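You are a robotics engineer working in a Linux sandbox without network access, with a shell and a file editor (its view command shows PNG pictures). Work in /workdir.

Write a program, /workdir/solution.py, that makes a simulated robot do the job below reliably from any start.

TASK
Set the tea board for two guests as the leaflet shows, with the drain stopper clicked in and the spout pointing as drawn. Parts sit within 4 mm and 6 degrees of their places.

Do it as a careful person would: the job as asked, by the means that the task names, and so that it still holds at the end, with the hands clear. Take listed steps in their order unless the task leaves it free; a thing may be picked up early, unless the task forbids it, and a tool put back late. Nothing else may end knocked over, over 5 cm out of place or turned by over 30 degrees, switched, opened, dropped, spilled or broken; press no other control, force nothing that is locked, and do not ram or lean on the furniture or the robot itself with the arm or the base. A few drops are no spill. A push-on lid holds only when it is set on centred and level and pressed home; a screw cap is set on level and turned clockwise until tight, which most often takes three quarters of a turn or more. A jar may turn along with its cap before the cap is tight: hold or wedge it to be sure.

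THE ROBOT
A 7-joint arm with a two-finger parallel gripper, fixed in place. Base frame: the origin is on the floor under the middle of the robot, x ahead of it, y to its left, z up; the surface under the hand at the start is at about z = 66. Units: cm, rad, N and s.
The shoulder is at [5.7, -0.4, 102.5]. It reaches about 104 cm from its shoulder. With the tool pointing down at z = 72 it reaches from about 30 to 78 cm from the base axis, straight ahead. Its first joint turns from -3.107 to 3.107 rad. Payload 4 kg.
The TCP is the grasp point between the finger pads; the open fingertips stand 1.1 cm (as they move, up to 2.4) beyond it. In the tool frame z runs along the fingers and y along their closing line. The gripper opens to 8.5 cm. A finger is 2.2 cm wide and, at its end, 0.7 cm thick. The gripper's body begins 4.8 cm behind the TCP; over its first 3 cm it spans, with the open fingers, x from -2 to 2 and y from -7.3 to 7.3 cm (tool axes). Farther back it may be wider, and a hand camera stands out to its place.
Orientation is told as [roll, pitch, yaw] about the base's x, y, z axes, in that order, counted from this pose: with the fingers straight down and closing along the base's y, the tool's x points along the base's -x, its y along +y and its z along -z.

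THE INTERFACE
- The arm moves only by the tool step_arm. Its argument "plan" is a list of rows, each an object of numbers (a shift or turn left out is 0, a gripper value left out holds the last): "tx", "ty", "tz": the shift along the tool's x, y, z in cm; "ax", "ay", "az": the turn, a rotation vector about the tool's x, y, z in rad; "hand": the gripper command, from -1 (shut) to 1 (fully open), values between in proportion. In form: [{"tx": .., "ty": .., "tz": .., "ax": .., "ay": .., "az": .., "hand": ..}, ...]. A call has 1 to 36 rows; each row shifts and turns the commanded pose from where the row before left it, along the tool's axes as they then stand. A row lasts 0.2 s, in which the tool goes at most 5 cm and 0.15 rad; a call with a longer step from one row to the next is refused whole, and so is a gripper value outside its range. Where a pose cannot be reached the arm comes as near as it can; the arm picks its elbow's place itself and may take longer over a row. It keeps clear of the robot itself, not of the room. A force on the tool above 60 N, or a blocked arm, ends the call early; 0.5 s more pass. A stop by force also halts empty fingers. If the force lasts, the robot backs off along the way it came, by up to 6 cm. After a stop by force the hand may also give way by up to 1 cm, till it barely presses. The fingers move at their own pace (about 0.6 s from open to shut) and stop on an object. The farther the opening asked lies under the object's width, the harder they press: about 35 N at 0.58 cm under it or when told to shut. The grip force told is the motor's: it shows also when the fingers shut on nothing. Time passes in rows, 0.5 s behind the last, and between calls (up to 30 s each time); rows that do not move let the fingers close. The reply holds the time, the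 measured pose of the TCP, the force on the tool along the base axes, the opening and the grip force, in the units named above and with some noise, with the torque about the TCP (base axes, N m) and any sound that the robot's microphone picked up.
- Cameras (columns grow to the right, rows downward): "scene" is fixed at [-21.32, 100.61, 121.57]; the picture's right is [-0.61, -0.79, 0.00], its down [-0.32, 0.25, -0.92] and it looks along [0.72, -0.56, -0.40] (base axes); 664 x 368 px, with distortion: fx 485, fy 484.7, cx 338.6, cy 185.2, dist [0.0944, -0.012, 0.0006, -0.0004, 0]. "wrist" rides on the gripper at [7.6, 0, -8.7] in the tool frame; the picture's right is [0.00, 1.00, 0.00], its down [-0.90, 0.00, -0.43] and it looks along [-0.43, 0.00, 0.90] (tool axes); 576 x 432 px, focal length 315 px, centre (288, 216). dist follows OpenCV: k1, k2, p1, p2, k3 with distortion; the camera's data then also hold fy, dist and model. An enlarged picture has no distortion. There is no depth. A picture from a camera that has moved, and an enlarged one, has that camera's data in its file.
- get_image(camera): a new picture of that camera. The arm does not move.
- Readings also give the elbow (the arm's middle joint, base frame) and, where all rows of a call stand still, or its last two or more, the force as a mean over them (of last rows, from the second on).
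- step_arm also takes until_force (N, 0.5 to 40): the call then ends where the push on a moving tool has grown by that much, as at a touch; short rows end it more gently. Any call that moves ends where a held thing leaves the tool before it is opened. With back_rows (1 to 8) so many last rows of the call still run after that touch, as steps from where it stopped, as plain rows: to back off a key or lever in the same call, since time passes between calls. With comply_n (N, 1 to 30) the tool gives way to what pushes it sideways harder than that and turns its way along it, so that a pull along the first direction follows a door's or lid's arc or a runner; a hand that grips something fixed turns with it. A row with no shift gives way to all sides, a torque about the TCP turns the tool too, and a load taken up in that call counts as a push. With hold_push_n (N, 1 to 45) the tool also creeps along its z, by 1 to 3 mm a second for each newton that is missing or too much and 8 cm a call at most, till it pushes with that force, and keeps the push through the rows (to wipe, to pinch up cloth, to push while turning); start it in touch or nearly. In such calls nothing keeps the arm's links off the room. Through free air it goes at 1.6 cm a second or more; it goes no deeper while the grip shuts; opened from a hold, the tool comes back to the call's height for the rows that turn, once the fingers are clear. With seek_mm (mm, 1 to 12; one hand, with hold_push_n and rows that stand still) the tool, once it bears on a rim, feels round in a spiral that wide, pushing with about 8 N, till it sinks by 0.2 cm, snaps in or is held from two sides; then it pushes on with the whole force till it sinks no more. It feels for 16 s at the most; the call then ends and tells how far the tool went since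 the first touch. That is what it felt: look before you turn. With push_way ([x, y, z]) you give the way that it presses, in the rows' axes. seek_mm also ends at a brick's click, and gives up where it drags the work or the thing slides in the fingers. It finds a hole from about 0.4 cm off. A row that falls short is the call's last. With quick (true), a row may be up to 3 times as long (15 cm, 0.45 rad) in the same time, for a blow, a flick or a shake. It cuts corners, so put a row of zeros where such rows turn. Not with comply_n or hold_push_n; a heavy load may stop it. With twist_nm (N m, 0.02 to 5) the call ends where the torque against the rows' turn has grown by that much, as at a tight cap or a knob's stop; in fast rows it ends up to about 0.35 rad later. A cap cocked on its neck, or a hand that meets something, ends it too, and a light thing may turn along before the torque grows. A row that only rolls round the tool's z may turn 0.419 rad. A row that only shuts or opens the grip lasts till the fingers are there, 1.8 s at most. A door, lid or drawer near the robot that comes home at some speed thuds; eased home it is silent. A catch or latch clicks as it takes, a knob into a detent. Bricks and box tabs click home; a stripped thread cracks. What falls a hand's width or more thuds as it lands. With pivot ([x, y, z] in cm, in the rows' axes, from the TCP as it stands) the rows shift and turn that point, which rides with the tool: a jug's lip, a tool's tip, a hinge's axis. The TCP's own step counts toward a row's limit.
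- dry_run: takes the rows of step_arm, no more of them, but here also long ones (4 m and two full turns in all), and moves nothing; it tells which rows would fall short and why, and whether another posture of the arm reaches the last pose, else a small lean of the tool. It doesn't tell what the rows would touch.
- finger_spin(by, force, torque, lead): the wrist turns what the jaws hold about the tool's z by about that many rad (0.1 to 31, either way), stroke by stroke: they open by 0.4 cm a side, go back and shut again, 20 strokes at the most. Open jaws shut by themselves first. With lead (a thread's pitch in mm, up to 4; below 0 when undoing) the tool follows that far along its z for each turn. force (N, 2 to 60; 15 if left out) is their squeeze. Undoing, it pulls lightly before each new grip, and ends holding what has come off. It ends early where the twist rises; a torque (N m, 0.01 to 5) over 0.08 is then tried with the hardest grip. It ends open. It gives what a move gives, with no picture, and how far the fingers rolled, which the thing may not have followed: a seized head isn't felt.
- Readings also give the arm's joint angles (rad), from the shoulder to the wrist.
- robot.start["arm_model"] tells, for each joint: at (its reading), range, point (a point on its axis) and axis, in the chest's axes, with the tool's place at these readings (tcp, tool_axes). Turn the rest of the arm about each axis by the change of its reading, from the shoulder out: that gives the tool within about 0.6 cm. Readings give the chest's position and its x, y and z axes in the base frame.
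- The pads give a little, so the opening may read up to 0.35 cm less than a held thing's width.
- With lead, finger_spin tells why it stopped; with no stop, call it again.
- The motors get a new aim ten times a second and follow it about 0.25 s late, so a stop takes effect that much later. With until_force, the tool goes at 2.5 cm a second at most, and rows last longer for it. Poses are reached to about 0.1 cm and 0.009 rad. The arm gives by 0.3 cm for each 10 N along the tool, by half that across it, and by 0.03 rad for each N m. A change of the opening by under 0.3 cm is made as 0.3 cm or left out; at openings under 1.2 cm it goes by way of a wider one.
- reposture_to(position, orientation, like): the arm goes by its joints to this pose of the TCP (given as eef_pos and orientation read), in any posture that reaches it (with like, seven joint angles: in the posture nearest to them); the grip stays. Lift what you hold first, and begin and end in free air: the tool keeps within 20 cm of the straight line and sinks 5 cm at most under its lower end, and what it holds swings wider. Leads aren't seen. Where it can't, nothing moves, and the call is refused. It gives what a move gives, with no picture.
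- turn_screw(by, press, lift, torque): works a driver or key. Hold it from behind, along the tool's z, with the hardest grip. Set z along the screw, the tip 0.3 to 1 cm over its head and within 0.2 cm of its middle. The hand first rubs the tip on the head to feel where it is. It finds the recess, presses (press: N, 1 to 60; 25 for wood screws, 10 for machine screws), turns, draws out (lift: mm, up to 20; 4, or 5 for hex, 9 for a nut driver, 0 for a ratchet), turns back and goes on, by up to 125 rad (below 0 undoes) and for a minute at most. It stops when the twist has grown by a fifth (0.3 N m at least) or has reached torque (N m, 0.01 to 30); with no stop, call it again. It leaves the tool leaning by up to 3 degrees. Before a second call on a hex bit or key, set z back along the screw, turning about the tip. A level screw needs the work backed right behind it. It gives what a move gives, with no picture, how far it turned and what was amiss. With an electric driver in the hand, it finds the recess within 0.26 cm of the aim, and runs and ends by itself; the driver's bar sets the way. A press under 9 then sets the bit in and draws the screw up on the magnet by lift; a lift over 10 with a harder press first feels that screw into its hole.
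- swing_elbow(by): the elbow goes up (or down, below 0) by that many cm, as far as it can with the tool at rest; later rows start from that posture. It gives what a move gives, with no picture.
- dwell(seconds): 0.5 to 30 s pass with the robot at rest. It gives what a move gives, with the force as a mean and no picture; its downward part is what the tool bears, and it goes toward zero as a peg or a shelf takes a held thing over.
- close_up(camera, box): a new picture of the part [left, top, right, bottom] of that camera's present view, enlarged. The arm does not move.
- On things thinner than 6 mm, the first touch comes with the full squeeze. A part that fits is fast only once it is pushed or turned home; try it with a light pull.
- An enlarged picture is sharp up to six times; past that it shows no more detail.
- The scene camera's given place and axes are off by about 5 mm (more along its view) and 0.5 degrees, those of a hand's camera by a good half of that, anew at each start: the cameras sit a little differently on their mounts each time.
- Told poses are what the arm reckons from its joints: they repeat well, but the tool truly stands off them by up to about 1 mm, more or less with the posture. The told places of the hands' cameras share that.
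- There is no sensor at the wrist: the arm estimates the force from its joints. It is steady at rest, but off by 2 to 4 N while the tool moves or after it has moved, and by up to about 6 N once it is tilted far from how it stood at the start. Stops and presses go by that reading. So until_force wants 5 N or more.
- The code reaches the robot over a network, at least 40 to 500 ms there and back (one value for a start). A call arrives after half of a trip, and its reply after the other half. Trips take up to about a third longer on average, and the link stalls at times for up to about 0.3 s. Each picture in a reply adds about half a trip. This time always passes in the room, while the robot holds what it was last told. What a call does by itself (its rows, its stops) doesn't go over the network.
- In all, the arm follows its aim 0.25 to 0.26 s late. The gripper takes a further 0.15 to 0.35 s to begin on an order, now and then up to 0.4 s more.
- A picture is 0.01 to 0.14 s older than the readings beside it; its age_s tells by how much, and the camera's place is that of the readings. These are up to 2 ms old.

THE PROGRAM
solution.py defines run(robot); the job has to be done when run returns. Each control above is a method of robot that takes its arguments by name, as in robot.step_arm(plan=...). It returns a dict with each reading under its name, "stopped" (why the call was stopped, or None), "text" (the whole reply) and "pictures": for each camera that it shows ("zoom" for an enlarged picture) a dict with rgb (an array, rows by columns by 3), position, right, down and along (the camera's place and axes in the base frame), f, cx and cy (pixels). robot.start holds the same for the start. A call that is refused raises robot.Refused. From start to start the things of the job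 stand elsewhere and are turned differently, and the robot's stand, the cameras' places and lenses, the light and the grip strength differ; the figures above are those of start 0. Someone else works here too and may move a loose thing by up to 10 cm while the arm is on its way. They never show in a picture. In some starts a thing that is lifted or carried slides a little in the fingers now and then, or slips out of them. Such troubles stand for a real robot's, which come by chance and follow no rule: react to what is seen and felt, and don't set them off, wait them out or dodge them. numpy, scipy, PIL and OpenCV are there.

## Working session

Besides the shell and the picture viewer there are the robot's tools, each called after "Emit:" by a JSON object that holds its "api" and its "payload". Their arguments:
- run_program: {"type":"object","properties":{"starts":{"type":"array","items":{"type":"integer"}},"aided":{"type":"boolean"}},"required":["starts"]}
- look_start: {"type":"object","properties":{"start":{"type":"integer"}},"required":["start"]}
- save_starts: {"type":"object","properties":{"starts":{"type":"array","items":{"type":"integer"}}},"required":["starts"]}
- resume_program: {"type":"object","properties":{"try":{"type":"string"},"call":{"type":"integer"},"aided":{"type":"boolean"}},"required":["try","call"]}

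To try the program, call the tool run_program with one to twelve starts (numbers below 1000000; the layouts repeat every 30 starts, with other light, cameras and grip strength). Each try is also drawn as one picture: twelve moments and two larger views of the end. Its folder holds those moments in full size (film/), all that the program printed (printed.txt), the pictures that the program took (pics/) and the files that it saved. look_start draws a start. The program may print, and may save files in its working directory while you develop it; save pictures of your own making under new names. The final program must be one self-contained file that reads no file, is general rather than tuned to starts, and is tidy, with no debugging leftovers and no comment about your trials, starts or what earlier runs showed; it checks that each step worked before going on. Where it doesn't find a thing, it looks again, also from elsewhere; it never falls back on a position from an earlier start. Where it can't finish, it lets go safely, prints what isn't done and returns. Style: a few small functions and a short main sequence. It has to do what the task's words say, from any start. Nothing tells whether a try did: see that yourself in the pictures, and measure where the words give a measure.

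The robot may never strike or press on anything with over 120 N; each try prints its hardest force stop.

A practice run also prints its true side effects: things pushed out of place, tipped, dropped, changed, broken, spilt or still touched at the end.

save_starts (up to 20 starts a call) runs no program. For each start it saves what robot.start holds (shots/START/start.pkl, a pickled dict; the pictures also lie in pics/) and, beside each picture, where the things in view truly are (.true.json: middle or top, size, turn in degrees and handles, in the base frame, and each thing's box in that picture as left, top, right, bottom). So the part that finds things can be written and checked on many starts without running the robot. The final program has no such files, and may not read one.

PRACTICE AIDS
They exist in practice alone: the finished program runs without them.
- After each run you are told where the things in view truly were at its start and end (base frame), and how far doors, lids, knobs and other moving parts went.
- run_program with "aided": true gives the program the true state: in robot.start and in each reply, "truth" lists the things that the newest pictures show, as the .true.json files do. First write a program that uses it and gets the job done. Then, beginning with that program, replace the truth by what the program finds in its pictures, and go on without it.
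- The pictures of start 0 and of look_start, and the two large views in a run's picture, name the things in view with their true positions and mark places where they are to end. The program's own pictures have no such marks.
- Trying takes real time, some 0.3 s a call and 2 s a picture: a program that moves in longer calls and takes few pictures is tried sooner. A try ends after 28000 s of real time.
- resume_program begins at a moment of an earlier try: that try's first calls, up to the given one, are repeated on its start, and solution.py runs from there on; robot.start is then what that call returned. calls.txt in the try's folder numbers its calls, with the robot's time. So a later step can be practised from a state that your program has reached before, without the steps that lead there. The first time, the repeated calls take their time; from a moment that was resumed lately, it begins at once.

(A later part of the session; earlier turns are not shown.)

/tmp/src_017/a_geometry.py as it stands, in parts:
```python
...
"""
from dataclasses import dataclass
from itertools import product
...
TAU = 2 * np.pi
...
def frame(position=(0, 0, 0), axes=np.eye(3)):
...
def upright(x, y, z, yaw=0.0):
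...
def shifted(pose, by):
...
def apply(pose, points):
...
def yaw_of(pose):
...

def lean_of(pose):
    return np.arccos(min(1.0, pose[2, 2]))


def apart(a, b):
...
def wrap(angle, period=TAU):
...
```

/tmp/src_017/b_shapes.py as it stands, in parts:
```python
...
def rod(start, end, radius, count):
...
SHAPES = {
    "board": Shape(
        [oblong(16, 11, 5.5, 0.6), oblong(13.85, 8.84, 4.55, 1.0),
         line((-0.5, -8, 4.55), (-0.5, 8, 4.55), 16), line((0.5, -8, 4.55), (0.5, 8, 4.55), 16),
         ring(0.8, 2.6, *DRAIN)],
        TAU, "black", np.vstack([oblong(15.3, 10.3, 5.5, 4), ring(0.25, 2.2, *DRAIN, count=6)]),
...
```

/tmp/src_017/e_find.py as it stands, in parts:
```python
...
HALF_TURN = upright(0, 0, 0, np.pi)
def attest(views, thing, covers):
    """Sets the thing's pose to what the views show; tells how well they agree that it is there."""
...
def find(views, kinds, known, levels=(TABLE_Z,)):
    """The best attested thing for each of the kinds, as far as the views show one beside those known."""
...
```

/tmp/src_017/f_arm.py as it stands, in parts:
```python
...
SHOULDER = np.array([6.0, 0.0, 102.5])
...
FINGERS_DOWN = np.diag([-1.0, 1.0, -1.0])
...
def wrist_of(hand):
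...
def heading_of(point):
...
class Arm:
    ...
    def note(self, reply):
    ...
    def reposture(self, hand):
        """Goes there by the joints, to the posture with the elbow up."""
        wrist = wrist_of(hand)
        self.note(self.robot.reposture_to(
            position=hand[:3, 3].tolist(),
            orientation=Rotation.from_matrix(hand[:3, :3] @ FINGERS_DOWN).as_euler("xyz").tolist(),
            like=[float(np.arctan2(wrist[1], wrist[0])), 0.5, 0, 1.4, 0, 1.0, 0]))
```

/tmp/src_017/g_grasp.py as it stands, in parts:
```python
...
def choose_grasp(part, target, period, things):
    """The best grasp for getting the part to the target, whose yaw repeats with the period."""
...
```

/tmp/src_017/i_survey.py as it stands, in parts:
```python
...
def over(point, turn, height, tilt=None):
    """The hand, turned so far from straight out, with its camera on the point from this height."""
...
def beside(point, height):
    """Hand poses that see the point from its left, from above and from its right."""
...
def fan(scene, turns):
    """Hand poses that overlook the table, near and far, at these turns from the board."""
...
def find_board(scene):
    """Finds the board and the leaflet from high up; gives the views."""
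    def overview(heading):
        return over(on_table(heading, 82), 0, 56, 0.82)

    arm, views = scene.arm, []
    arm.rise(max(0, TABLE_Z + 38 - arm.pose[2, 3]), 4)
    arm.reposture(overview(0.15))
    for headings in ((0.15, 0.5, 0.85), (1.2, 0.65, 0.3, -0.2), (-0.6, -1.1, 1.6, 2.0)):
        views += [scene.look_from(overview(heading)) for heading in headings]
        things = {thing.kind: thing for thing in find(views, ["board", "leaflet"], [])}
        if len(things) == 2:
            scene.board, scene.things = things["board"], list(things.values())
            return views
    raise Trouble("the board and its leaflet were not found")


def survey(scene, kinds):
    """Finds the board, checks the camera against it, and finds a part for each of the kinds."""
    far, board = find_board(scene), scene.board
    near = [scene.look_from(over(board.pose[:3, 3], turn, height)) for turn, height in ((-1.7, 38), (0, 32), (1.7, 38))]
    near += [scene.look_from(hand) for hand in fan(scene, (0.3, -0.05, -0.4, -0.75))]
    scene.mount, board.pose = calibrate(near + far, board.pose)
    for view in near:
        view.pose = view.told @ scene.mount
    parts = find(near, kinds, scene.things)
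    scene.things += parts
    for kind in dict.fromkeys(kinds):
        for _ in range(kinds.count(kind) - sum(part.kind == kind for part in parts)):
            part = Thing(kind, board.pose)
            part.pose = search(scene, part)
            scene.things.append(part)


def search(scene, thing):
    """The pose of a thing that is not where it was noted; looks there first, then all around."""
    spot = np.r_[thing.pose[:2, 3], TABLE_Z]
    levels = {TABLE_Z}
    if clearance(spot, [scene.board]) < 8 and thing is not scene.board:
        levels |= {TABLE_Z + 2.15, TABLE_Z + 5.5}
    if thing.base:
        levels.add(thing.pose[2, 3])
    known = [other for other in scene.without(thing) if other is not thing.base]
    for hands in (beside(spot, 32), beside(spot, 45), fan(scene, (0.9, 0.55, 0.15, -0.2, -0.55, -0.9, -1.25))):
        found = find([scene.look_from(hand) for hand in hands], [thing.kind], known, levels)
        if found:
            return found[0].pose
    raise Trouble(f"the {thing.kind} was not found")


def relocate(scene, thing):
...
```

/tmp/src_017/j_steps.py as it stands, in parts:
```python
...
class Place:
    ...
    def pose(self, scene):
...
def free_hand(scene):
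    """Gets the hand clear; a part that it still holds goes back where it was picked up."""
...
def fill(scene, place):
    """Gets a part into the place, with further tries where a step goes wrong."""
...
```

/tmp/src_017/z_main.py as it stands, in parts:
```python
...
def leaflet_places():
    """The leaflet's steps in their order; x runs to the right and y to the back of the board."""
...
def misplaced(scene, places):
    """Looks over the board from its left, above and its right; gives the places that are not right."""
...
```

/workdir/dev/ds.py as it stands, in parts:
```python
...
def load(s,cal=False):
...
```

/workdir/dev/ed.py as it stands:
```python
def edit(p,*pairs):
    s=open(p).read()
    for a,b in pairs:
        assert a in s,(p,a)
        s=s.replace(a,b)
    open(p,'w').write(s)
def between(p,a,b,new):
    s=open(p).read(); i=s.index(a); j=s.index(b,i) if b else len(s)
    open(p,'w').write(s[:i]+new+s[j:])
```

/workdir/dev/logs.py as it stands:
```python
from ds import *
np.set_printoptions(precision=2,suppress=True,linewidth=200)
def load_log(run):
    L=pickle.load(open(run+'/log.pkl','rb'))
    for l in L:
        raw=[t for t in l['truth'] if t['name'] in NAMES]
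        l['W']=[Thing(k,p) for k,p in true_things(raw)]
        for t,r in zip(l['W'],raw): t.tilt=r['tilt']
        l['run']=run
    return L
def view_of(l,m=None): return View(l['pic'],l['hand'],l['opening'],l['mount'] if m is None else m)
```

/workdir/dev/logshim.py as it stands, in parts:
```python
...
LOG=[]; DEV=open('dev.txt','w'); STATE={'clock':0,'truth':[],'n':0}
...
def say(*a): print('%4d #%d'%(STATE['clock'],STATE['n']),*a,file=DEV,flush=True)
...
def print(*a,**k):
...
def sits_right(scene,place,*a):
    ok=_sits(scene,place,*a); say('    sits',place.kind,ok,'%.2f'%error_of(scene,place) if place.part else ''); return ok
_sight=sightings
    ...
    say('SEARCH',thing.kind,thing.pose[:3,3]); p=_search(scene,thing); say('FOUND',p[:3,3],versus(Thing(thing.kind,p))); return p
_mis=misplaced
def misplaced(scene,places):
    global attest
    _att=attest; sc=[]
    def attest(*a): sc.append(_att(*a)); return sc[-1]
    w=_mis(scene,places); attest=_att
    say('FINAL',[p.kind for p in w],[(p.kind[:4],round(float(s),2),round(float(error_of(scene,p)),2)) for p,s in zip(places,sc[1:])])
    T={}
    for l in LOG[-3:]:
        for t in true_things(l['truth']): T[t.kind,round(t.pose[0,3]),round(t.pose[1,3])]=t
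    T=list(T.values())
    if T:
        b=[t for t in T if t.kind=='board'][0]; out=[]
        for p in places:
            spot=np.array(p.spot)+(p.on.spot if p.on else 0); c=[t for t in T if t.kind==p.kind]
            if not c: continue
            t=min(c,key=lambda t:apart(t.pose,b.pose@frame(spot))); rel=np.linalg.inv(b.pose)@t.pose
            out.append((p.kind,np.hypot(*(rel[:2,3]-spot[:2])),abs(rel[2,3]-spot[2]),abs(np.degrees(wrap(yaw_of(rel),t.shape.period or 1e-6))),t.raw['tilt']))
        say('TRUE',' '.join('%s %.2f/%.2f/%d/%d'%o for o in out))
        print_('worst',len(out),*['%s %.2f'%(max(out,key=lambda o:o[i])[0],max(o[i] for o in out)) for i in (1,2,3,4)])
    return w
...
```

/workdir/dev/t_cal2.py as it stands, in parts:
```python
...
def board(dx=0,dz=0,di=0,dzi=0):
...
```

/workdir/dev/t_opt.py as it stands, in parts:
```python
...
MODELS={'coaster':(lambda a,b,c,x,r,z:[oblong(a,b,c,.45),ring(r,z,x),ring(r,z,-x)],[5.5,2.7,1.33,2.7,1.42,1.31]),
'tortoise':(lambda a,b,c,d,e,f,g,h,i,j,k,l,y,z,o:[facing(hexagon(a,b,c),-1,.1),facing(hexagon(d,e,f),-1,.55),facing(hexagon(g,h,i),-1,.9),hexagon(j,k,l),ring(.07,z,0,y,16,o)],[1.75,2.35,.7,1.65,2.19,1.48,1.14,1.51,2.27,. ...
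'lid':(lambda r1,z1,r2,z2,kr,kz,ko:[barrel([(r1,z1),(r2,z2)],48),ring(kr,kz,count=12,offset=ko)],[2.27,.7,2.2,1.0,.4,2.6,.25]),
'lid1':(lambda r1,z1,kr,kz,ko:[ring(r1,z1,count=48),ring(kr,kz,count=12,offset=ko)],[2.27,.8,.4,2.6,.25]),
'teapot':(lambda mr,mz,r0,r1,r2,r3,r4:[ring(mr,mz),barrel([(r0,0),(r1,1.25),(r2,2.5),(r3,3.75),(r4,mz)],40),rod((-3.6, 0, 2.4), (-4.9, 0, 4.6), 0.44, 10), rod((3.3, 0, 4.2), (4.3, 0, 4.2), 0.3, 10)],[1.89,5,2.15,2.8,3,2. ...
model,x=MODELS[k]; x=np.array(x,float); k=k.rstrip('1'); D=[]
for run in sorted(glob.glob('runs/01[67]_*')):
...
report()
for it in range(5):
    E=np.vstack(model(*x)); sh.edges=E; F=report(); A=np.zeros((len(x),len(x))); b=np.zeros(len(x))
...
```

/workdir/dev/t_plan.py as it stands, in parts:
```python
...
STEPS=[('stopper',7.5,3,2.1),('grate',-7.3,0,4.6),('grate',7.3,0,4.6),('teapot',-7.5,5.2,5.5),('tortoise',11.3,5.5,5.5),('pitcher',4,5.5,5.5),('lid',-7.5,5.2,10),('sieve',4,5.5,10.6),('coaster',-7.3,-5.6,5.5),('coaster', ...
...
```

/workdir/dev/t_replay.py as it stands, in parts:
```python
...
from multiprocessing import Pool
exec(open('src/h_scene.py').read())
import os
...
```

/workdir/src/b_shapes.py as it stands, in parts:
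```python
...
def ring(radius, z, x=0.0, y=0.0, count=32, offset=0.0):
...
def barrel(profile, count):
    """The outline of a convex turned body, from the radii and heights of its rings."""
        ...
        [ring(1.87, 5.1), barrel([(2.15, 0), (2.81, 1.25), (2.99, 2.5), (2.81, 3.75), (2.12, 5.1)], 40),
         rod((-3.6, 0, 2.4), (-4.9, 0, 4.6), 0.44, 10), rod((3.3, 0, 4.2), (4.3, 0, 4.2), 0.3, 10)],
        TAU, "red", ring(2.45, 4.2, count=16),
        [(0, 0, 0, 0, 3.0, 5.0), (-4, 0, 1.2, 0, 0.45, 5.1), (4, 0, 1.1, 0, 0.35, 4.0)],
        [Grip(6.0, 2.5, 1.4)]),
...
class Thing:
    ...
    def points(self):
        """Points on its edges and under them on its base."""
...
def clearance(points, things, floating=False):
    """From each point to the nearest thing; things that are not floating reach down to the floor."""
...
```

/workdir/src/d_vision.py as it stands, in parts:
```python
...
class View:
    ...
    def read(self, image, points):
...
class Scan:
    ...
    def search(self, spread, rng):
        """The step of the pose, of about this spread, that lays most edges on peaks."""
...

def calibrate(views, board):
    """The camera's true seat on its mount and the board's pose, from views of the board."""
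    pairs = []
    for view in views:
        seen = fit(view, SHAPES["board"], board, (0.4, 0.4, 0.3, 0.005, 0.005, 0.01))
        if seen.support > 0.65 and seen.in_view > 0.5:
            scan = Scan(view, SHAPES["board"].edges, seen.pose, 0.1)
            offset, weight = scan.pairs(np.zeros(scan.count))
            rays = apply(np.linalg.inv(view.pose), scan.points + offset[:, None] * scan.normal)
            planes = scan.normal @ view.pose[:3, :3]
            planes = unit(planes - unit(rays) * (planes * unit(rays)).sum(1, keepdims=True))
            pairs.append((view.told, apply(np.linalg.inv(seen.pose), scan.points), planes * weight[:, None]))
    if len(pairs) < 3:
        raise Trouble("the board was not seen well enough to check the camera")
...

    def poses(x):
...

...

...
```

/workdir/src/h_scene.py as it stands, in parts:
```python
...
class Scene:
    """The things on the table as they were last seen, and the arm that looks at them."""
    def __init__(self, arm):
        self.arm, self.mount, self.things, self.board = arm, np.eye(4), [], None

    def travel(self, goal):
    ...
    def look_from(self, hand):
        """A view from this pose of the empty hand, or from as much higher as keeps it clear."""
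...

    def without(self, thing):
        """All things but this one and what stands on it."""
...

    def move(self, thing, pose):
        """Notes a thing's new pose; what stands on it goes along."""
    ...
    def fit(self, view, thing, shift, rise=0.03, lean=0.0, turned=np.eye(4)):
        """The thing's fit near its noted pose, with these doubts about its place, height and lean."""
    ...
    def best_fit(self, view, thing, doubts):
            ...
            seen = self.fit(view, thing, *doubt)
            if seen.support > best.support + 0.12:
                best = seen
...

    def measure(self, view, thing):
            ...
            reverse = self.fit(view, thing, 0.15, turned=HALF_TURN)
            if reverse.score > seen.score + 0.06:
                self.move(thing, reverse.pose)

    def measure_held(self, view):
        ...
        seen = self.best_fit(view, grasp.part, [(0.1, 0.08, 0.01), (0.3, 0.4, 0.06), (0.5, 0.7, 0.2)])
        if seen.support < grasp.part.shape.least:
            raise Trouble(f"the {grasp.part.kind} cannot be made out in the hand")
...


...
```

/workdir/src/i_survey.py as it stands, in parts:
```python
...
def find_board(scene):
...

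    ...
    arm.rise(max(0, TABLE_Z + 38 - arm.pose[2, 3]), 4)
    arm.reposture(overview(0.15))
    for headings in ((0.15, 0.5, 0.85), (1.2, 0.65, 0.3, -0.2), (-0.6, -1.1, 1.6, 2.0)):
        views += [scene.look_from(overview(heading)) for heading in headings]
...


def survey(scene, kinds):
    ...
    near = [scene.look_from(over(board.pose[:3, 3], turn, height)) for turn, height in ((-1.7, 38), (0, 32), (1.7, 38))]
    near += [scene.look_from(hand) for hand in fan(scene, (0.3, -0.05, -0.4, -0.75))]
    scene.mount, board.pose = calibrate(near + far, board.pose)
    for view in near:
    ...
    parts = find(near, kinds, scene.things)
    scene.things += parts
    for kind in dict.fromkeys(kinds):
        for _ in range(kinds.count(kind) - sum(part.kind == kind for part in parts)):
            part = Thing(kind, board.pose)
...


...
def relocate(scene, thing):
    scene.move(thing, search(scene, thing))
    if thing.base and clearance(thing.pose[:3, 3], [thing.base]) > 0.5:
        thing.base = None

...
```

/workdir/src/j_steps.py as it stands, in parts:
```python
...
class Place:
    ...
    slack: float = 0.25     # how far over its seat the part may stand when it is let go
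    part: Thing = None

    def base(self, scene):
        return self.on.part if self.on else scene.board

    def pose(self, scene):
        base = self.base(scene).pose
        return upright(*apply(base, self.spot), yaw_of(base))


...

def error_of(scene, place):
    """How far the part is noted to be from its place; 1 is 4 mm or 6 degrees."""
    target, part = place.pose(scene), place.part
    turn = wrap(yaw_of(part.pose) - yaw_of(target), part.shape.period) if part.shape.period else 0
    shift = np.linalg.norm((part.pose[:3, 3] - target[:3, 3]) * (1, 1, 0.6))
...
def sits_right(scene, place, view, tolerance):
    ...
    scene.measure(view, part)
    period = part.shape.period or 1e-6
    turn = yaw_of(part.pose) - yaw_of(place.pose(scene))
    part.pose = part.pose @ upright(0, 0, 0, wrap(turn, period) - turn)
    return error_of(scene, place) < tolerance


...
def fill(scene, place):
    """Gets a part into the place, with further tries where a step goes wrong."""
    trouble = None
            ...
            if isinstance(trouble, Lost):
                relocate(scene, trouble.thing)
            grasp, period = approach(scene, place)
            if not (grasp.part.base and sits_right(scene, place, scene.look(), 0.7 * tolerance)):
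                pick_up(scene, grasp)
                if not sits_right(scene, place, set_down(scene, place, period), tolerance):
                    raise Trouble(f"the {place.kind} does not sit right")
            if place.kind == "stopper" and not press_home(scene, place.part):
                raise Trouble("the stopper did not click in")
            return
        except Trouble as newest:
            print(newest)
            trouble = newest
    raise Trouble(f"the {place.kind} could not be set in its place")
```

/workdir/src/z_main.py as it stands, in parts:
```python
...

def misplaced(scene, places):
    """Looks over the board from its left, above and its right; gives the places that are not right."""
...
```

View /workdir/m.png

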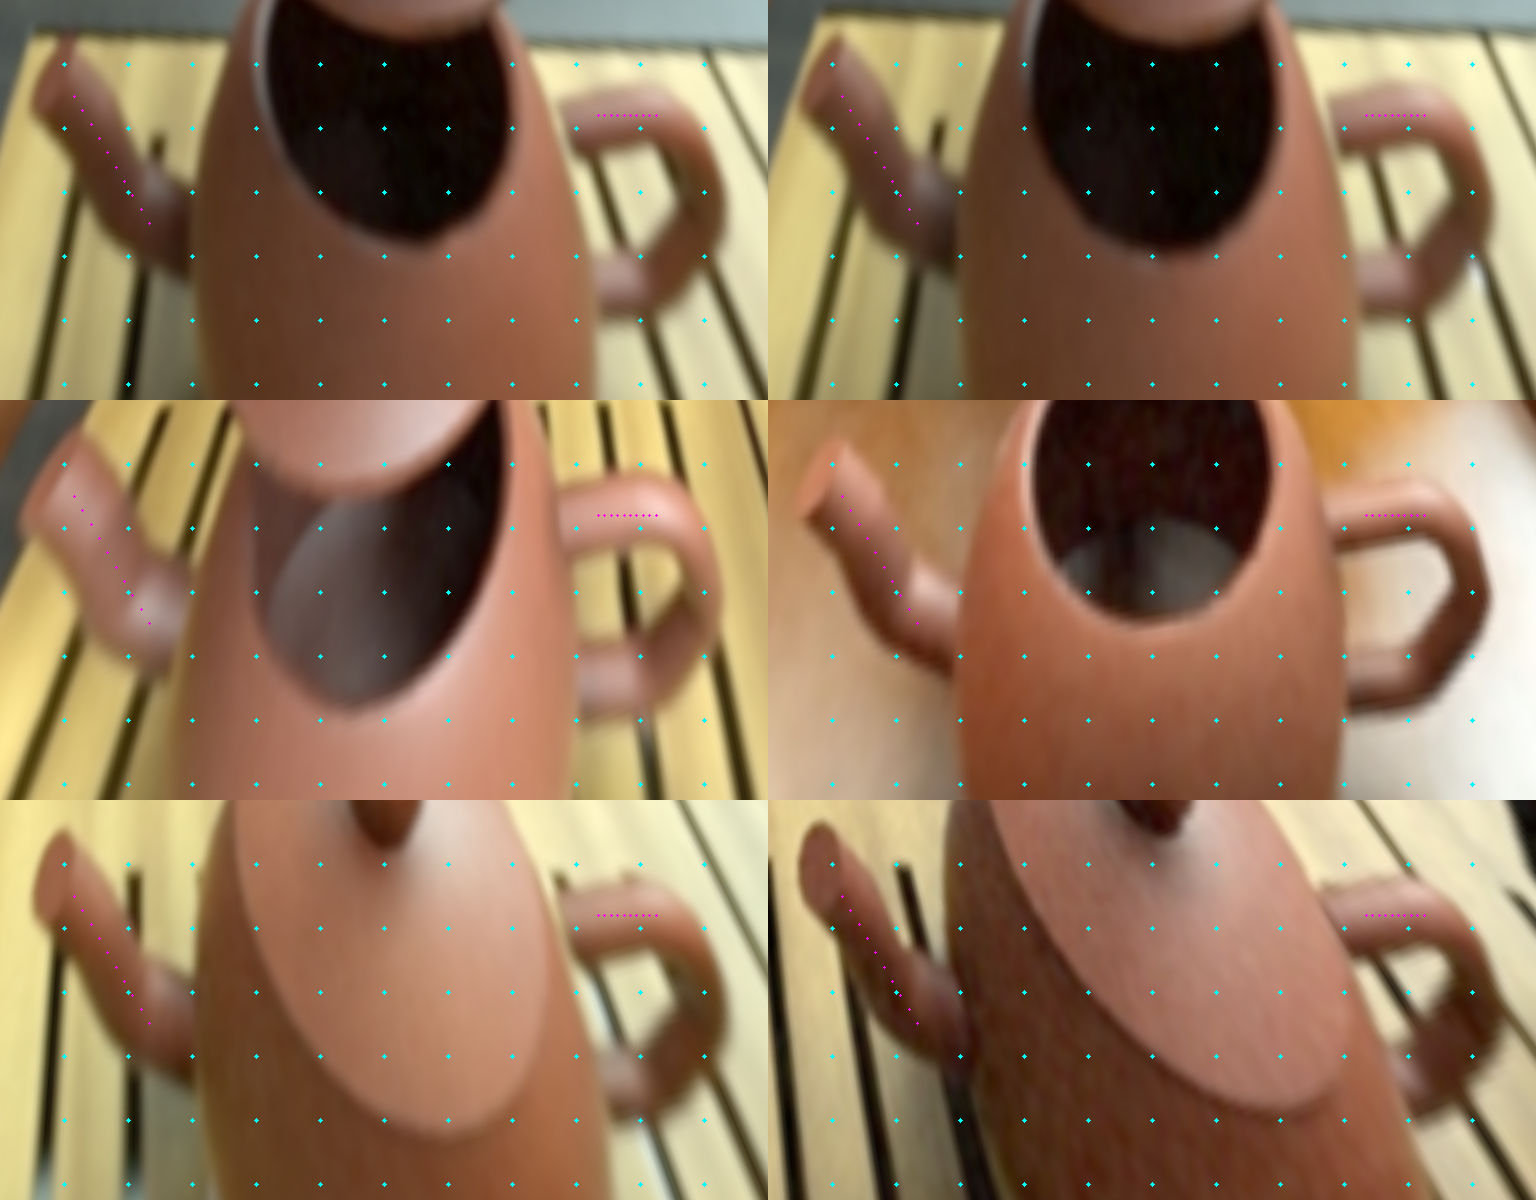

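```bash
cd /workdir; export OMP_NUM_THREADS=1; python - <<'E'
import sys,re; sys.path.insert(0,'dev')
from ed import edit
s=open('dev/t_opt.py').read()
s=s.replace("model,x=MODELS[k]","""MODELS['teapot']=(lambda a,b,c,d,r,e,f,g,h,i,j,k,q:[ring(1.87, 5.1), barrel([(2.15, 0), (2.81, 1.25), (2.99, 2.5), (2.81, 3.75), (2.12, 5.1)], 40),rod((a,0,b),(c,0,d),r,12),rod((3.1,0,e),(f,0,g),q,8),rod((f,0,g),(h,0,i),q,6),rod((h,0,i),(j,0,k),q,4)],[-4.0,2.85,-5.0,4.7,.44,4.12,4.35,4.3,5,2.9,4.1,1.55,.3])
model,x=MODELS[k]""").replace("range(5)","range(8)")
open('dev/t_opt.py','w').write(s)
E
python dev/t_opt.py teapot
```

```text
54
[-4.    2.85 -5.    4.7   0.44  4.12  4.35  4.3   5.    2.9   4.1   1.55  0.3 ] held 0.77 0.57 standing 0.81 0.66 dz 0.007645072329741991
[-4.    2.85 -5.    4.7   0.44  4.12  4.35  4.3   5.    2.9   4.1   1.55  0.3 ] held 0.75 0.59 standing 0.78 0.65 dz 0.0033572139415806784
[-3.99  2.86 -4.99  4.7   0.44  4.13  4.35  4.31  5.    2.9   4.08  1.57  0.3 ] held 0.75 0.63 standing 0.78 0.64 dz 0.005024739863188977
[-3.98  2.86 -4.99  4.71  0.44  4.14  4.35  4.31  5.    2.9   4.06  1.58  0.3 ] held 0.75 0.64 standing 0.78 0.64 dz 0.006246404014658706
[-3.98  2.86 -4.98  4.71  0.43  4.14  4.36  4.31  5.    2.9   4.05  1.58  0.3 ] held 0.76 0.64 standing 0.78 0.63 dz 0.006752360943436136
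[-3.98  2.86 -4.98  4.71  0.43  4.14  4.37  4.31  4.99  2.9   4.05  1.58  0.3 ] held 0.75 0.63 standing 0.79 0.63 dz 0.007333493176676387
[-3.98  2.86 -4.98  4.71  0.43  4.14  4.39  4.31  4.99  2.9   4.05  1.59  0.3 ] held 0.75 0.64 standing 0.79 0.65 dz 0.007712200386584213
[-3.97  2.86 -4.97  4.72  0.43  4.14  4.42  4.31  4.99  2.89  4.05  1.59  0.3 ] held 0.75 0.64 standing 0.79 0.63 dz 0.008008513858405151
[-3.98  2.86 -4.97  4.72  0.43  4.14  4.44  4.31  4.99  2.88  4.05  1.58  0.3 ] held 0.75 0.60 standing 0.79 0.63 dz 0.008183564151560555
```

```bash
cd /workdir; export OMP_NUM_THREADS=1; cat > dev/t_flip.py <<'E'
from logs import *
D=[];B=[]
for run in sorted(glob.glob('runs/01[5-7]_*')):
    L=load_log(run); n0=[i for i,l in enumerate(L) if l['mount'][0,3]!=0][0]
    for l in L[n0:]:
        for t in l['W']:
            if t.kind=='teapot' and t.tilt==0 and apart(t.pose,l['hand'])<8 and not l['held'] and not any(o.kind=='lid' and apart(o.pose,t.pose)<2 for o in l['W']) and l['n']<250:
                D.append((view_of(l),t.pose))
    near=[view_of(l,L[n0]['mount']) for l in L[n0-11:n0]]; b=[t for t in L[n0-11]['W'] if t.kind=='board'][0]
    B.append((attest(near[:3],Thing('board',b.pose),[]),attest(near[:3],Thing('board',b.pose@HALF_TURN),[])))
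B=np.array(B); print('board',B.min(0),np.sort(B[:,0]-B[:,1]))
sh=SHAPES['teapot']; body=[ring(1.87, 5.1), barrel([(2.15, 0), (2.81, 1.25), (2.99, 2.5), (2.81, 3.75), (2.12, 5.1)], 40)]
def P(x,z): return (x,0,z)
for name,E in (('old',[sh.edges]),
  ('new',body+[rod(P(-4,2.85),P(-5,4.7),.43,12),rod(P(3.1,4.14),P(4.36,4.31),.3,8),rod(P(4.36,4.31),P(5,2.9),.3,6),rod(P(5,2.9),P(4.05,1.58),.3,4)]),
  ('new2',body+[rod(P(-4,2.85),P(-5,4.7),.43,14),rod(P(2.8,4.1),P(4.3,4.3),.3,12),rod(P(4.45,4.1),P(4.95,3.0),.3,4)]),
  ('new3',body+[rod(P(-4,2.85),P(-5,4.7),.43,16),rod(P(2.8,4.1),P(4.3,4.3),.3,16)])):
    sh.edges=np.vstack(E); R=[]
    for v,p in D:
        a=fit(v,sh,p,(.15,.15,.03,0,0,.03)); b=fit(v,sh,a.pose@HALF_TURN,(.15,.15,.03,0,0,.03)); R.append((a.score,a.score-b.score,np.degrees(wrap(yaw_of(a.pose)-yaw_of(p)))))
    R=np.array(R); print(name,len(R),'score',R[:,0].mean().round(2),R[:,0].min().round(2),'margin',R[:,1].mean().round(2),np.sort(R[:,1])[:8],'yaw sd %.2f'%R[:,2].std())
E
python dev/t_flip.py
```

```text
board [0.8  0.64] [0.12 0.14 0.14 0.14 0.15 0.15 0.16 0.17 0.17 0.17 0.18 0.18 0.18 0.18 0.19 0.2  0.2  0.2  0.21 0.21]
old 101 score 0.81 0.65 margin 0.13 [0.01 0.03 0.03 0.05 0.06 0.06 0.06 0.06] yaw sd 0.42
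new 101 score 0.79 0.64 margin 0.19 [0.06 0.07 0.09 0.1  0.1  0.1  0.1  0.11] yaw sd 0.32
new2 101 score 0.81 0.65 margin 0.19 [0.06 0.06 0.1  0.1  0.1  0.1  0.1  0.1 ] yaw sd 0.39
new3 101 score 0.82 0.63 margin 0.21 [0.06 0.08 0.09 0.09 0.1  0.11 0.12 0.12] yaw sd 0.42
```

```bash
cd /workdir; export OMP_NUM_THREADS=1; python - <<'E'
import sys; sys.path.insert(0,'dev')
from ed import edit
edit('src/b_shapes.py',("rod((-3.6, 0, 2.4), (-4.9, 0, 4.6), 0.44, 10), rod((3.3, 0, 4.2), (4.3, 0, 4.2), 0.3, 10)],",
"""rod((-4, 0, 2.85), (-5, 0, 4.7), 0.43, 14), rod((3.1, 0, 4.14), (4.36, 0, 4.31), 0.3, 10),
         rod((4.36, 0, 4.31), (5, 0, 2.9), 0.3, 6), rod((5, 0, 2.9), (4.05, 0, 1.58), 0.3, 4)],"""),
("(4, 0, 1.1, 0, 0.35, 4.0)]","(4, 0, 1.0, 0, 0.35, 4.6)]"))
edit('src/h_scene.py',("seen.score + 0.06","seen.score + 0.03"))
E
cat dev/t_plan.py; cat > dev/t_lay2.py <<'E'
from logs import *
D={}
for run in sorted(glob.glob('runs/01[5-7]_*')):
    L=load_log(run); n0=[i for i,l in enumerate(L) if l['mount'][0,3]!=0][0]
    D[int(run.split('start')[1])]=L[n0]['things']
pickle.dump(D,open('dev/layouts.pkl','wb'))
for k in SHAPES:
    P=np.array([(np.hypot(*(p[:2,3]-SHOULDER[:2])),heading_of(p[:3,3])) for T in D.values() for kk,p in T if kk==k]); print(k,P.min(0),P.max(0))
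E
python dev/t_lay2.py
```

```text
from ds import *
import json
exec(open('src/g_grasp.py').read())
def truth(s):
    T={}
    for f in sorted(glob.glob(f'shots/{s}/**/*.true.json',recursive=True)):
        for t in json.load(open(f))['things']: T[t['name'],round(t['centre'][0]),round(t['centre'][1])]=t
    T=list(T.values())
    if s<10: T=[t for t in T if t['name']!='leaflet']+[pickle.load(open(f'runs/009_start{s}/views.pkl','rb'))['leaflet']]
    W=[Thing(k,p) for k,p in true_things(T)]; b=[t for t in W if t.kind=='board'][0]
    if not any(t.kind=='leaflet' for t in W): W.append(Thing('leaflet',upright(b.pose[0,3]+21,b.pose[1,3]+7,66,-np.pi/2)))
    return W,b
STEPS=[('stopper',7.5,3,2.1),('grate',-7.3,0,4.6),('grate',7.3,0,4.6),('teapot',-7.5,5.2,5.5),('tortoise',11.3,5.5,5.5),('pitcher',4,5.5,5.5),('lid',-7.5,5.2,10),('sieve',4,5.5,10.6),('coaster',-7.3,-5.6,5.5),('coaster',7.3,-5.6,5.5),('wide cup',-4.6,-5.6,6.5),('wide cup',10,-5.6,6.5),('tall cup',-10,-5.6,6.5),('tall cup',4.6,-5.6,6.5)]
if __name__=='__main__':
  for s in range(20):
    W,b=truth(s)
    done=[]; out=[]; t0=time.time()
    for k,x,y,z in STEPS:
        tg=b.pose@upright(x,y,z)
        g=min([choose_grasp(p,tg,p.shape.period,W) for p in W if p.kind==k and p not in done],key=lambda g:g.cost); p=g.part; tag=''
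        if g.hand is None:
            g=choose_grasp(p,tg,0,W); tag='ANY'
        if g.hand is None: out.append(k+' NONE %s'%p.pose[:2,3])
        else:
            hand=p.pose@g.hand; tilt=np.arcsin(g.hand[2,0]); az=wrap(np.arctan2(hand[0,1],-hand[1,1])-heading_of(hand[:3,3]))
            if abs(tilt)>0.4 or tag or g.grip.cost or g.opening<g.grip.width+1.5 or abs(az)>2: out.append(f"{k} {tag} c{g.cost:.1f}/t{tilt:.2f}/a{az:.1f}/g{g.opening-g.grip.width:.1f}/{g.grip.cost}")
        p.pose=tg; done.append(p)
    print(s,' | '.join(out),round(time.time()-t0))
board [52.05  0.43] [68.98  0.7 ]
leaflet [71.33  0.4 ] [93.13  0.62]
stopper [28.68 -0.12] [76.    0.56]
grate [64.98 -0.23] [93.35  1.01]
teapot [41.09  0.06] [58.14  0.35]
lid [33.25 -0.11] [73.93  0.5 ]
pitcher [46.18 -0.16] [76.69  0.25]
sieve [39.03 -0.28] [55.63  0.36]
tortoise [43.34 -0.34] [80.45  0.04]
coaster [49.55  0.04] [82.58  0.34]
tall cup [36.69  0.55] [80.65  1.11]
wide cup [30.65  0.33] [81.98  0.91]
```

```bash
cd /workdir; export OMP_NUM_THREADS=1; cat > dev/t_plan2.py <<'E'
from ds import *
from multiprocessing import Pool
from t_plan import STEPS
exec(open('src/g_grasp.py').read())
D=pickle.load(open('dev/layouts.pkl','rb'))
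def job(s):
    rng=np.random.default_rng(s); W=[Thing(k,p) for k,p in D[s]]; b=W[[t.kind for t in W].index('board')]; done=[]; out=[]
    for k,x,y,z in STEPS:
        tg=b.pose@upright(x,y,z)
        g=min([choose_grasp(p,tg,p.shape.period,W) for p in W if p.kind==k and p not in done],key=lambda g:g.cost); p=g.part; old=p.pose
        for _ in range(6):
            for _ in range(50):
                a=rng.uniform(0,TAU); p.pose=shifted(old,rng.uniform(4,10)*np.array([np.cos(a),np.sin(a),0]))@upright(0,0,0,rng.normal()*.3)
                if clearance(p.points(),[t for t in W if t is not p]).min()>1 : break
            else: continue
            g=choose_grasp(p,tg,p.shape.period,W); tag='ok'
            if g.hand is None: tag='ANY' if choose_grasp(p,tg,0,W).hand is not None else 'NONE'
            out.append((k,tag,s,round(float(np.hypot(*(p.pose[:2,3]-SHOULDER[:2])))),round(float(clearance(p.points(),[t for t in W if t is not p]).min()),1)))
        p.pose=tg; done.append(p)
    return out
if __name__=='__main__':
    R=sum(Pool(2).map(job,sorted(D)),[])
    for k in SHAPES:
        r=[x for x in R if x[0]==k]
        if r: print(k,len(r),[x[1:] for x in r if x[1]!='ok'])
E
time python dev/t_plan2.py; grep -h -A3 "SEARCH" runs/01[4-7]_*/dev.txt | grep -E "SEARCH|FOUND" | grep -v "wide cup \[55.16" | cut -c1-100
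```

```text
stopper 120 []
grate 240 [('NONE', 4, 99, 4.3), ('NONE', 6, 99, 6.1), ('NONE', 6, 99, 7.6), ('NONE', 7, 99, 5.4)]
teapot 110 []
lid 120 []
pitcher 120 []
sieve 120 []
tortoise 120 [('ANY', 17, 86, 3.1), ('NONE', 17, 87, 9.6), ('NONE', 17, 88, 3.7), ('ANY', 17, 83, 5.9)]
coaster 240 [('NONE', 0, 76, 2.0), ('NONE', 4, 74, 6.0), ('NONE', 6, 86, 2.3), ('NONE', 8, 73, 1.8), ('NONE', 11, 77, 9.2), ('NONE', 12, 86, 1.4), ('NONE', 12, 90, 6.0), ('NONE', 13, 75, 10.7), ('NONE', 13, 73, 3.0), ('NONE', 13, 73, 11.1), ('NONE', 14, 81, 1.5), ('NONE', 14, 81, 3.7), ('NONE', 17, 78, 6.6), ('NONE', 17, 81, 5.8), ('NONE', 17, 75, 7.9), ('NONE', 17, 81, 5.8)]
tall cup 240 []
wide cup 240 []
 235 #141 SEARCH stopper [62.94 34.08 71.19]
 241 #146 FOUND [63.02 34.2  71.5 ] err [0.22 0.1  3.3 ] yaw 0.0 true tilt 0
 193 #78 SEARCH grate [58.18 70.51 66.05]
 201 #83 FOUND [53.84 73.16 66.  ] err [-0.16  0.16  0.  ] yaw -0.3 true tilt 0
 463 #213 SEARCH coaster [75.59 17.05 66.  ]
 471 #218 FOUND [76.12 17.23 66.  ] err [-0.08  0.13  0.  ] yaw 0.2 true tilt 0
 241 #135 SEARCH tortoise [71.37 15.67 74.33]
 250 #140 FOUND [71.2  16.74 71.5 ] err [0.04 0.04 0.  ] yaw -0.3 true tilt 0
 394 #235 SEARCH coaster [74.    2.41 65.99]
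 400 #240 FOUND [75.7   2.61 66.  ] err [0.1  0.11 0.  ] yaw -0.2 true tilt 0
 132 #65 SEARCH grate [76.93  7.77 74.14]
 137 #70 FOUND [79.97  1.59 66.  ] err [-0.03 -0.11  0.  ] yaw -0.5 true tilt 1
 140 #65 SEARCH grate [70.45 -8.4  66.08]
 146 #71 FOUND [78.95 -8.83 66.  ] err [0.05 0.07 0.  ] yaw 0.3 true tilt 0
 217 #98 SEARCH teapot [51.43  6.61 69.  ]
 226 #105 FOUND [51.4   6.51 66.  ] err [0.09 0.09 0.  ] yaw -0.9 true tilt 0
 389 #203 SEARCH coaster [62.15  3.66 66.01]
 398 #210 FOUND [54.89  0.03 66.  ] err [0.09 0.13 0.  ] yaw -0.4 true tilt 0
 130 #61 SEARCH grate [73.96 -8.5  66.03]
 138 #68 FOUND [ 75.41 -16.11  66.  ] err [-0.09 -0.01  0.  ] yaw 0.2 true tilt 0
 353 #192 SEARCH coaster [68.36  9.2  76.11]
 361 #199 FOUND [69.25  7.81 66.  ] err [-0.15 -0.09  0.  ] yaw -0.1 true tilt 0
real	5m3.794s
user	8m56.860s
sys	0m15.410s
```

```bash
cd /workdir; export OMP_NUM_THREADS=1; python - <<'E'
import sys; sys.path.insert(0,'dev')
from ed import edit, between
edit('src/a_geometry.py',("def lean_of(pose):",'''def turned_toward(pose, other, period):
    """The pose, turned by the multiple of the period that brings its yaw nearest to the other's."""
    turn = yaw_of(pose) - yaw_of(other)
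    return pose @ upright(0, 0, 0, wrap(turn, period or 1e-6) - turn)


def lean_of(pose):'''))
edit('src/f_arm.py',('''        """Goes there by the joints, to the posture with the elbow up."""
        wrist = wrist_of(hand)
        self.note(self.robot.reposture_to(
            position=hand[:3, 3].tolist(),
            orientation=Rotation.from_matrix(hand[:3, :3] @ FINGERS_DOWN).as_euler("xyz").tolist(),
            like=[float(np.arctan2(wrist[1], wrist[0])), 0.5, 0, 1.4, 0, 1.0, 0]))
''','''        """Goes there by the joints, to the posture with the elbow up; tells whether it could."""
        wrist = wrist_of(hand)
        try:
            self.note(self.robot.reposture_to(
                position=hand[:3, 3].tolist(),
                orientation=Rotation.from_matrix(hand[:3, :3] @ FINGERS_DOWN).as_euler("xyz").tolist(),
                like=[float(np.arctan2(wrist[1], wrist[0])), 0.5, 0, 1.4, 0, 1.0, 0]))
        except self.robot.Refused:
            return False
        return True
'''))
edit('src/d_vision.py',("def calibrate(views, board):",'''def fit_board(view, pose):
    """The board's fit in a view of a camera that has not been checked yet."""
    return fit(view, SHAPES["board"], pose, (0.4, 0.4, 0.3, 0.005, 0.005, 0.01))


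def calibrate(views, board):'''),('seen = fit(view, SHAPES["board"], board, (0.4, 0.4, 0.3, 0.005, 0.005, 0.01))','seen = fit_board(view, board)'))
edit('src/h_scene.py',("self.arm, self.mount, self.things, self.board = arm, np.eye(4), [], None","self.arm, self.mount, self.things, self.board = arm, np.eye(4), [], None\n        self.spots = []     # on the table, where parts stood at first"),
("if seen.support < grasp.part.shape.least:","if seen.support < 0.8 * grasp.part.shape.least:"),
('''    def without(self, thing):''','''    def views_of(self, point, height):
        return [self.look_from(hand) for hand in beside(point, height)]

    def without(self, thing):'''))
edit('src/i_survey.py',("    arm.reposture(overview(0.15))\n","    for heading in (0.15, 0.5, -0.2):\n        if arm.reposture(overview(heading)):\n            break\n"),
("""    near += [scene.look_from(hand) for hand in fan(scene, (0.3, -0.05, -0.4, -0.75))]
""","""    board.pose = max((board.pose, board.pose @ HALF_TURN), key=lambda pose: sum(fit_board(v, pose).score for v in near))
    near += [scene.look_from(hand) for hand in fan(scene, (0.3, -0.05, -0.4, -0.75))]
"""),
("    scene.things += parts\n","    scene.things += parts\n    scene.spots = [part.pose[:3, 3].copy() for part in parts]\n"),
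("    scene.move(thing, search(scene, thing))\n","    scene.move(thing, turned_toward(search(scene, thing), thing.pose, thing.shape.period))\n"))
edit('src/j_steps.py',("    part: Thing = None\n","    part: Thing = None\n    filled: bool = False\n"),
('''    def pose(self, scene):
        base = self.base(scene).pose
        return upright(*apply(base, self.spot), yaw_of(base))
''','''    def drawn(self, scene):
        """The pose that the leaflet gives it on the board."""
        return (self.on.drawn(scene) if self.on else scene.board.pose) @ frame(self.spot)

    def pose(self, scene):
        """The seat on what the part stands on, a little toward the drawn pose."""
        base = self.base(scene).pose
        seat = apply(base, self.spot)
        toward = np.clip(self.drawn(scene)[:3, 3] - seat, -0.25, 0.25) * (0.4, 0.4, 0)
        return upright(*(seat + toward), yaw_of(base))
'''),
('''def error_of(scene, place):
    """How far the part is noted to be from its place; 1 is 4 mm or 6 degrees."""
    target, part = place.pose(scene), place.part
''','''def error_of(part, target):
    """How far the part is noted to be from the target; 1 is 4 mm or 6 degrees."""
'''),
('''    period = part.shape.period or 1e-6
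    turn = yaw_of(part.pose) - yaw_of(place.pose(scene))
    part.pose = part.pose @ upright(0, 0, 0, wrap(turn, period) - turn)
    return error_of(scene, place) < tolerance
''','''    part.pose = turned_toward(part.pose, place.pose(scene), part.shape.period)
    return error_of(part, place.pose(scene)) < tolerance
'''),
('''    """Gets a part into the place, with further tries where a step goes wrong."""''','''    """Gets a part into the place, with further tries where a step goes wrong, unless its base has moved."""'''),
('''                relocate(scene, trouble.thing)
''','''                relocate(scene, trouble.thing)
            if place.on and error_of(place.on.part, place.on.drawn(scene)) > 1.2:
                place.on.filled = False
                return
'''),
('''click in")
            return
''','''click in")
            place.filled = True
            return
'''),
('''could not be set in its place")
''','''could not be set in its place")


def set_aside(scene, place):
    """Takes the part out of its place, to a free spot on the table within easy reach."""
    spot = max(scene.spots, key=lambda one: min(clearance(one, scene.things), 9) - abs(np.hypot(*one[:2]) - 58) / 10)
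    place.filled = False
    fill(scene, Place(place.kind, apply(np.linalg.inv(scene.board.pose), spot), part=place.part))
'''))
s=open('src/z_main.py').read()
s=s[:s.index('def misplaced')]+'''def seen_in_place(scene, place, views):
    part = place.part
    score = attest(views, part, [thing for thing in scene.things if thing is not part])
    return score > part.shape.least and error_of(part, place.drawn(scene)) < 0.9


def look_over(scene, places):
    """Opens the places whose parts are not seen in them, from afar or from near, and the places under those."""
    views = scene.views_of(scene.board.pose[:3, 3], 32)
    attest(views, scene.board, scene.without(scene.board))
    for place in places:
        if place.kind in ("stopper", "grate", "pitcher", "coaster") or seen_in_place(scene, place, views):
            continue
        if not seen_in_place(scene, place, scene.views_of(place.part.pose[:3, 3], 24)):
            print(f"the {place.kind} has left its place")
            place.filled = (place.on or place).filled = False


def lay_out(scene, places):
    """Fills the open places in their order, till a look over the board finds none open."""
    for _ in range(2 * len(places)):
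        place = next((place for place in places if not place.filled), None)
        if place is None:
            return
        for top in places:
            if top.on is place and top.part and top.part.base is place.part:
                set_aside(scene, top)
        fill(scene, place)
        if all(place.filled for place in places):
            look_over(scene, places)


def run(robot):
    scene, places = Scene(Arm(robot)), leaflet_places()
    try:
        survey(scene, [place.kind for place in places])
        lay_out(scene, places)
    except (Trouble, robot.Refused) as trouble:
        print(trouble)
        with suppress(Trouble, robot.Refused):
            free_hand(scene)
    if not all(place.filled for place in places):
        print("not done:", ", ".join(place.kind for place in places if not place.filled))
'''
open('src/z_main.py','w').write(s)
edit('src/a_geometry.py',("from dataclasses","from contextlib import suppress\nfrom dataclasses"))
s=open('dev/logshim.py').read()
s=s.replace("'%.2f'%error_of(scene,place) if","'%.2f'%error_of(place.part,place.pose(scene)) if")
s=s.replace("_mis=misplaced\ndef misplaced(scene,places):","_mis=look_over\ndef look_over(scene,places):")
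s=s.replace("""    global attest
    _att=attest; sc=[]
    def attest(*a): sc.append(_att(*a)); return sc[-1]
    w=_mis(scene,places); attest=_att
    say('FINAL',[p.kind for p in w],[(p.kind[:4],round(float(s),2),round(float(error_of(scene,p)),2)) for p,s in zip(places,sc[1:])])
""","""    global attest
    _att=attest; sc=[]; n=len(LOG)
    def attest(*a): r=_att(*a); sc.append('%s %.2f'%(a[1].kind[:4],r)); return r
    w=_mis(scene,places); attest=_att
    say('FINAL',[p.kind for p in places if not p.filled],' '.join(sc),'| err',' '.join('%s %.2f'%(p.kind[:4],0.4*error_of(p.part,p.drawn(scene))) for p in places))
""").replace("for l in LOG[-3:]:","for l in LOG[n:n+3]:")
open('dev/logshim.py','w').write(s)
E
sed -i 's/seen.support > best.support + 0.12/seen.support > best.support + 0.12/' src/h_scene.py; grep -n "beside(" src/*.py; cat dev/build.sh; dev/build.sh dev/logshim.py; python -c "import solution"; python -m pyflakes solution.py 2>&1 | head
```

```text
src/h_scene.py:32:        return [self.look_from(hand) for hand in beside(point, height)]
src/i_survey.py:15:def beside(point, height):
src/i_survey.py:75:    for hands in (beside(spot, 32), beside(spot, 45), fan(scene, (0.9, 0.55, 0.15, -0.2, -0.55, -0.9, -1.25))):
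#!/bin/bash
cd /workdir
cat src/[a-z]_*.py "$@" > solution.py
python3.13: No module named pyflakes
```

```bash
cd /workdir; export OMP_NUM_THREADS=1; python - <<'E'
import sys; sys.path.insert(0,'dev')
from ed import edit, between
edit('src/h_scene.py',('''    def views_of(self, point, height):
        return [self.look_from(hand) for hand in beside(point, height)]
''','''    def views_from(self, hands):
        return [self.look_from(hand) for hand in hands]
'''))
edit('src/i_survey.py',("views += [scene.look_from(overview(heading)) for heading in headings]","views += scene.views_from(map(overview, headings))"),
("near = [scene.look_from(over(board.pose[:3, 3], turn, height)) for turn, height in ((-1.7, 38), (0, 32), (1.7, 38))]","near = scene.views_from(over(board.pose[:3, 3], turn, height) for turn, height in ((-1.7, 38), (0, 32), (1.7, 38)))"),
("near += [scene.look_from(hand) for hand in fan(scene, (0.3, -0.05, -0.4, -0.75))]","near += scene.views_from(fan(scene, (0.3, -0.05, -0.4, -0.75)))"),
("find([scene.look_from(hand) for hand in hands],","find(scene.views_from(hands),"))
edit('src/z_main.py',("scene.views_of(scene.board.pose[:3, 3], 32)","scene.views_from(beside(scene.board.pose[:3, 3], 32))"),("scene.views_of(place.part.pose[:3, 3], 24)","scene.views_from(beside(place.part.pose[:3, 3], 24))"))
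E
cat > dev/faultshim.py <<'E'

# development only: sets some parts wrong at first, to exercise the repairs
_lp=leaflet_places; RIGHT={}
def leaflet_places():
    P=_lp()
    for i,d in ((3,(0.7,0,0)),(5,(-0.3,0.6,0)),(9,(0.7,0,0))):
        RIGHT[P[i]]=P[i].spot; P[i].spot=tuple(np.add(P[i].spot,d))
    return P
_lo=look_over
def look_over(scene,places):
    for p,s in RIGHT.items(): p.spot=s
    _lo(scene,places)
E
dev/build.sh dev/logshim.py dev/faultshim.py; python -c "import solution"
```

```text
(no output)
```

Emit:
{"api": "run_program", "payload": {"starts": [14,2], "aided": true}}

```text
start 14: the program ran to its end; ended at 965 s after 561 calls; force stops 0; side effects: none; picture: runs/018_start14/film.png
truly, at the start (base frame, cm): draining tea board middle [60.5, 42.0, 68.7], turned -90.0 degrees; bamboo grate middle [52.5, 74.0, 67.4], turned -25.0 degrees; twin coaster middle [65.5, 16.7, 66.6], turned -91.0 degrees; tall aroma cup middle [41.0, 54.2, 68.6], turned 87.0 degrees; wide tasting cup middle [41.9, 35.7, 67.5], turned -59.0 degrees; bamboo grate middle [80.8, 4.7, 67.6], turned -99.0 degrees; twin coaster middle [79.8, 21.7, 66.6], turned 133.0 degrees; tall aroma cup middle [44.0, 44.7, 68.6], turned -95.0 degrees; wide tasting cup middle [44.0, 25.2, 67.5], turned -89.0 degrees; clay teapot middle [56.4, 16.6, 68.5], turned -97.0 degrees; clay teapot lid middle [48.6, 14.9, 67.4], turned -99.0 degrees; sharing pitcher middle [64.1, 5.2, 69.3], turned -103.0 degrees; leaf sieve middle [55.9, 5.4, 67.3], turned -85.0 degrees; clay tortoise middle [62.5, -3.0, 67.3], turned 9.0 degrees; drain stopper middle [42.7, 19.2, 66.9], turned -128.0 degrees
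truly, at the end (base frame, cm): draining tea board middle [60.5, 42.0, 68.7], turned -90.0 degrees; bamboo grate middle [60.4, 34.6, 71.9], turned -90.0 degrees; twin coaster middle [55.0, 49.4, 72.1], turned -90.0 degrees; tall aroma cup middle [55.0, 37.5, 75.0], turned 134.0 degrees; wide tasting cup middle [55.0, 32.1, 73.9], turned -100.0 degrees; bamboo grate middle [60.4, 49.4, 71.9], turned -90.0 degrees; twin coaster middle [55.0, 34.8, 72.1], turned 90.0 degrees; tall aroma cup middle [55.0, 52.0, 75.0], turned -75.0 degrees; wide tasting cup middle [55.0, 46.7, 73.9], turned -79.0 degrees; clay teapot middle [65.7, 49.7, 74.0], turned -90.0 degrees; clay teapot lid middle [65.9, 49.6, 77.2], turned -12.0 degrees; sharing pitcher middle [66.0, 38.0, 74.8], turned -79.0 degrees; leaf sieve middle [66.1, 38.0, 77.8], turned -66.0 degrees; clay tortoise middle [65.4, 30.7, 72.7], turned -90.0 degrees; drain stopper middle [63.5, 34.5, 69.1], turned -137.0 degrees; leaflet middle [87.1, 51.1, 79.3], turned -90.0 degrees
the tortoise does not sit right
the teapot has left its place
the lid has left its place
the sieve has left its place
the wide cup has left its place
the tall cup has left its place
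worst 14 pitcher 0.81 stopper 0.05 lid 0.00 stopper 0.00
worst 14 lid 0.22 stopper 0.05 tall cup 0.00 stopper 0.00

start 2: the program ran to its end; ended at 934 s after 573 calls; force stops 1, the hardest at 60 N; side effects: none; picture: runs/018_start2/film.png
truly, at the start (base frame, cm): draining tea board middle [55.5, 32.0, 68.7], turned -90.0 degrees; bamboo grate middle [54.5, 61.3, 67.4], turned -53.0 degrees; twin coaster middle [59.8, 8.3, 66.6], turned -93.0 degrees; tall aroma cup middle [40.7, 21.4, 68.6], turned -55.0 degrees; wide tasting cup middle [39.6, 28.5, 67.5], turned 160.0 degrees; bamboo grate middle [74.6, -14.8, 67.4], turned -94.0 degrees; twin coaster middle [73.9, 6.7, 66.6], turned -178.0 degrees; tall aroma cup middle [39.3, 37.5, 68.6], turned 78.0 degrees; wide tasting cup middle [38.9, 13.7, 67.5], turned 132.0 degrees; clay teapot middle [50.9, 8.3, 68.5], turned -82.0 degrees; clay teapot lid middle [42.1, 4.1, 67.4], turned -123.0 degrees; sharing pitcher middle [55.2, -3.8, 69.3], turned -84.0 degrees; leaf sieve middle [45.7, -4.7, 67.3], turned -165.0 degrees; clay tortoise middle [54.2, -13.5, 67.3], turned -92.0 degrees; drain stopper middle [62.1, -0.2, 66.9], turned 84.0 degrees
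truly, at the end (base frame, cm): draining tea board middle [55.5, 32.0, 68.7], turned -90.0 degrees; bamboo grate middle [55.4, 24.6, 71.9], turned -90.0 degrees; twin coaster middle [49.9, 24.7, 72.1], turned 90.0 degrees; tall aroma cup middle [49.8, 27.6, 75.0], turned 35.0 degrees; wide tasting cup middle [50.0, 22.1, 73.9], turned 10.0 degrees; bamboo grate middle [55.5, 39.4, 71.9], turned -90.0 degrees; twin coaster middle [49.8, 39.5, 72.1], turned -90.0 degrees; tall aroma cup middle [49.9, 42.2, 75.0], turned 99.0 degrees; wide tasting cup middle [49.9, 36.8, 73.9], turned 143.0 degrees; clay teapot middle [60.7, 39.6, 74.0], turned -90.0 degrees; clay teapot lid middle [60.8, 39.6, 77.2], turned -6.0 degrees; sharing pitcher middle [61.1, 28.1, 74.8], turned -54.0 degrees; leaf sieve middle [61.1, 28.1, 77.8], turned -96.0 degrees; clay tortoise middle [60.5, 20.7, 72.7], turned -90.0 degrees; drain stopper middle [58.5, 24.5, 69.1], turned 25.0 degrees; leaflet middle [87.4, 41.8, 79.3], turned -82.0 degrees
the sieve is not where it was
the teapot has left its place
the lid has left its place
the sieve has left its place
the wide cup has left its place
the tall cup has left its place
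worst 14 pitcher 0.81 stopper 0.05 sieve 0.00 stopper 0.00
worst 14 coaster 0.22 stopper 0.05 pitcher 0.00 stopper 0.00
```

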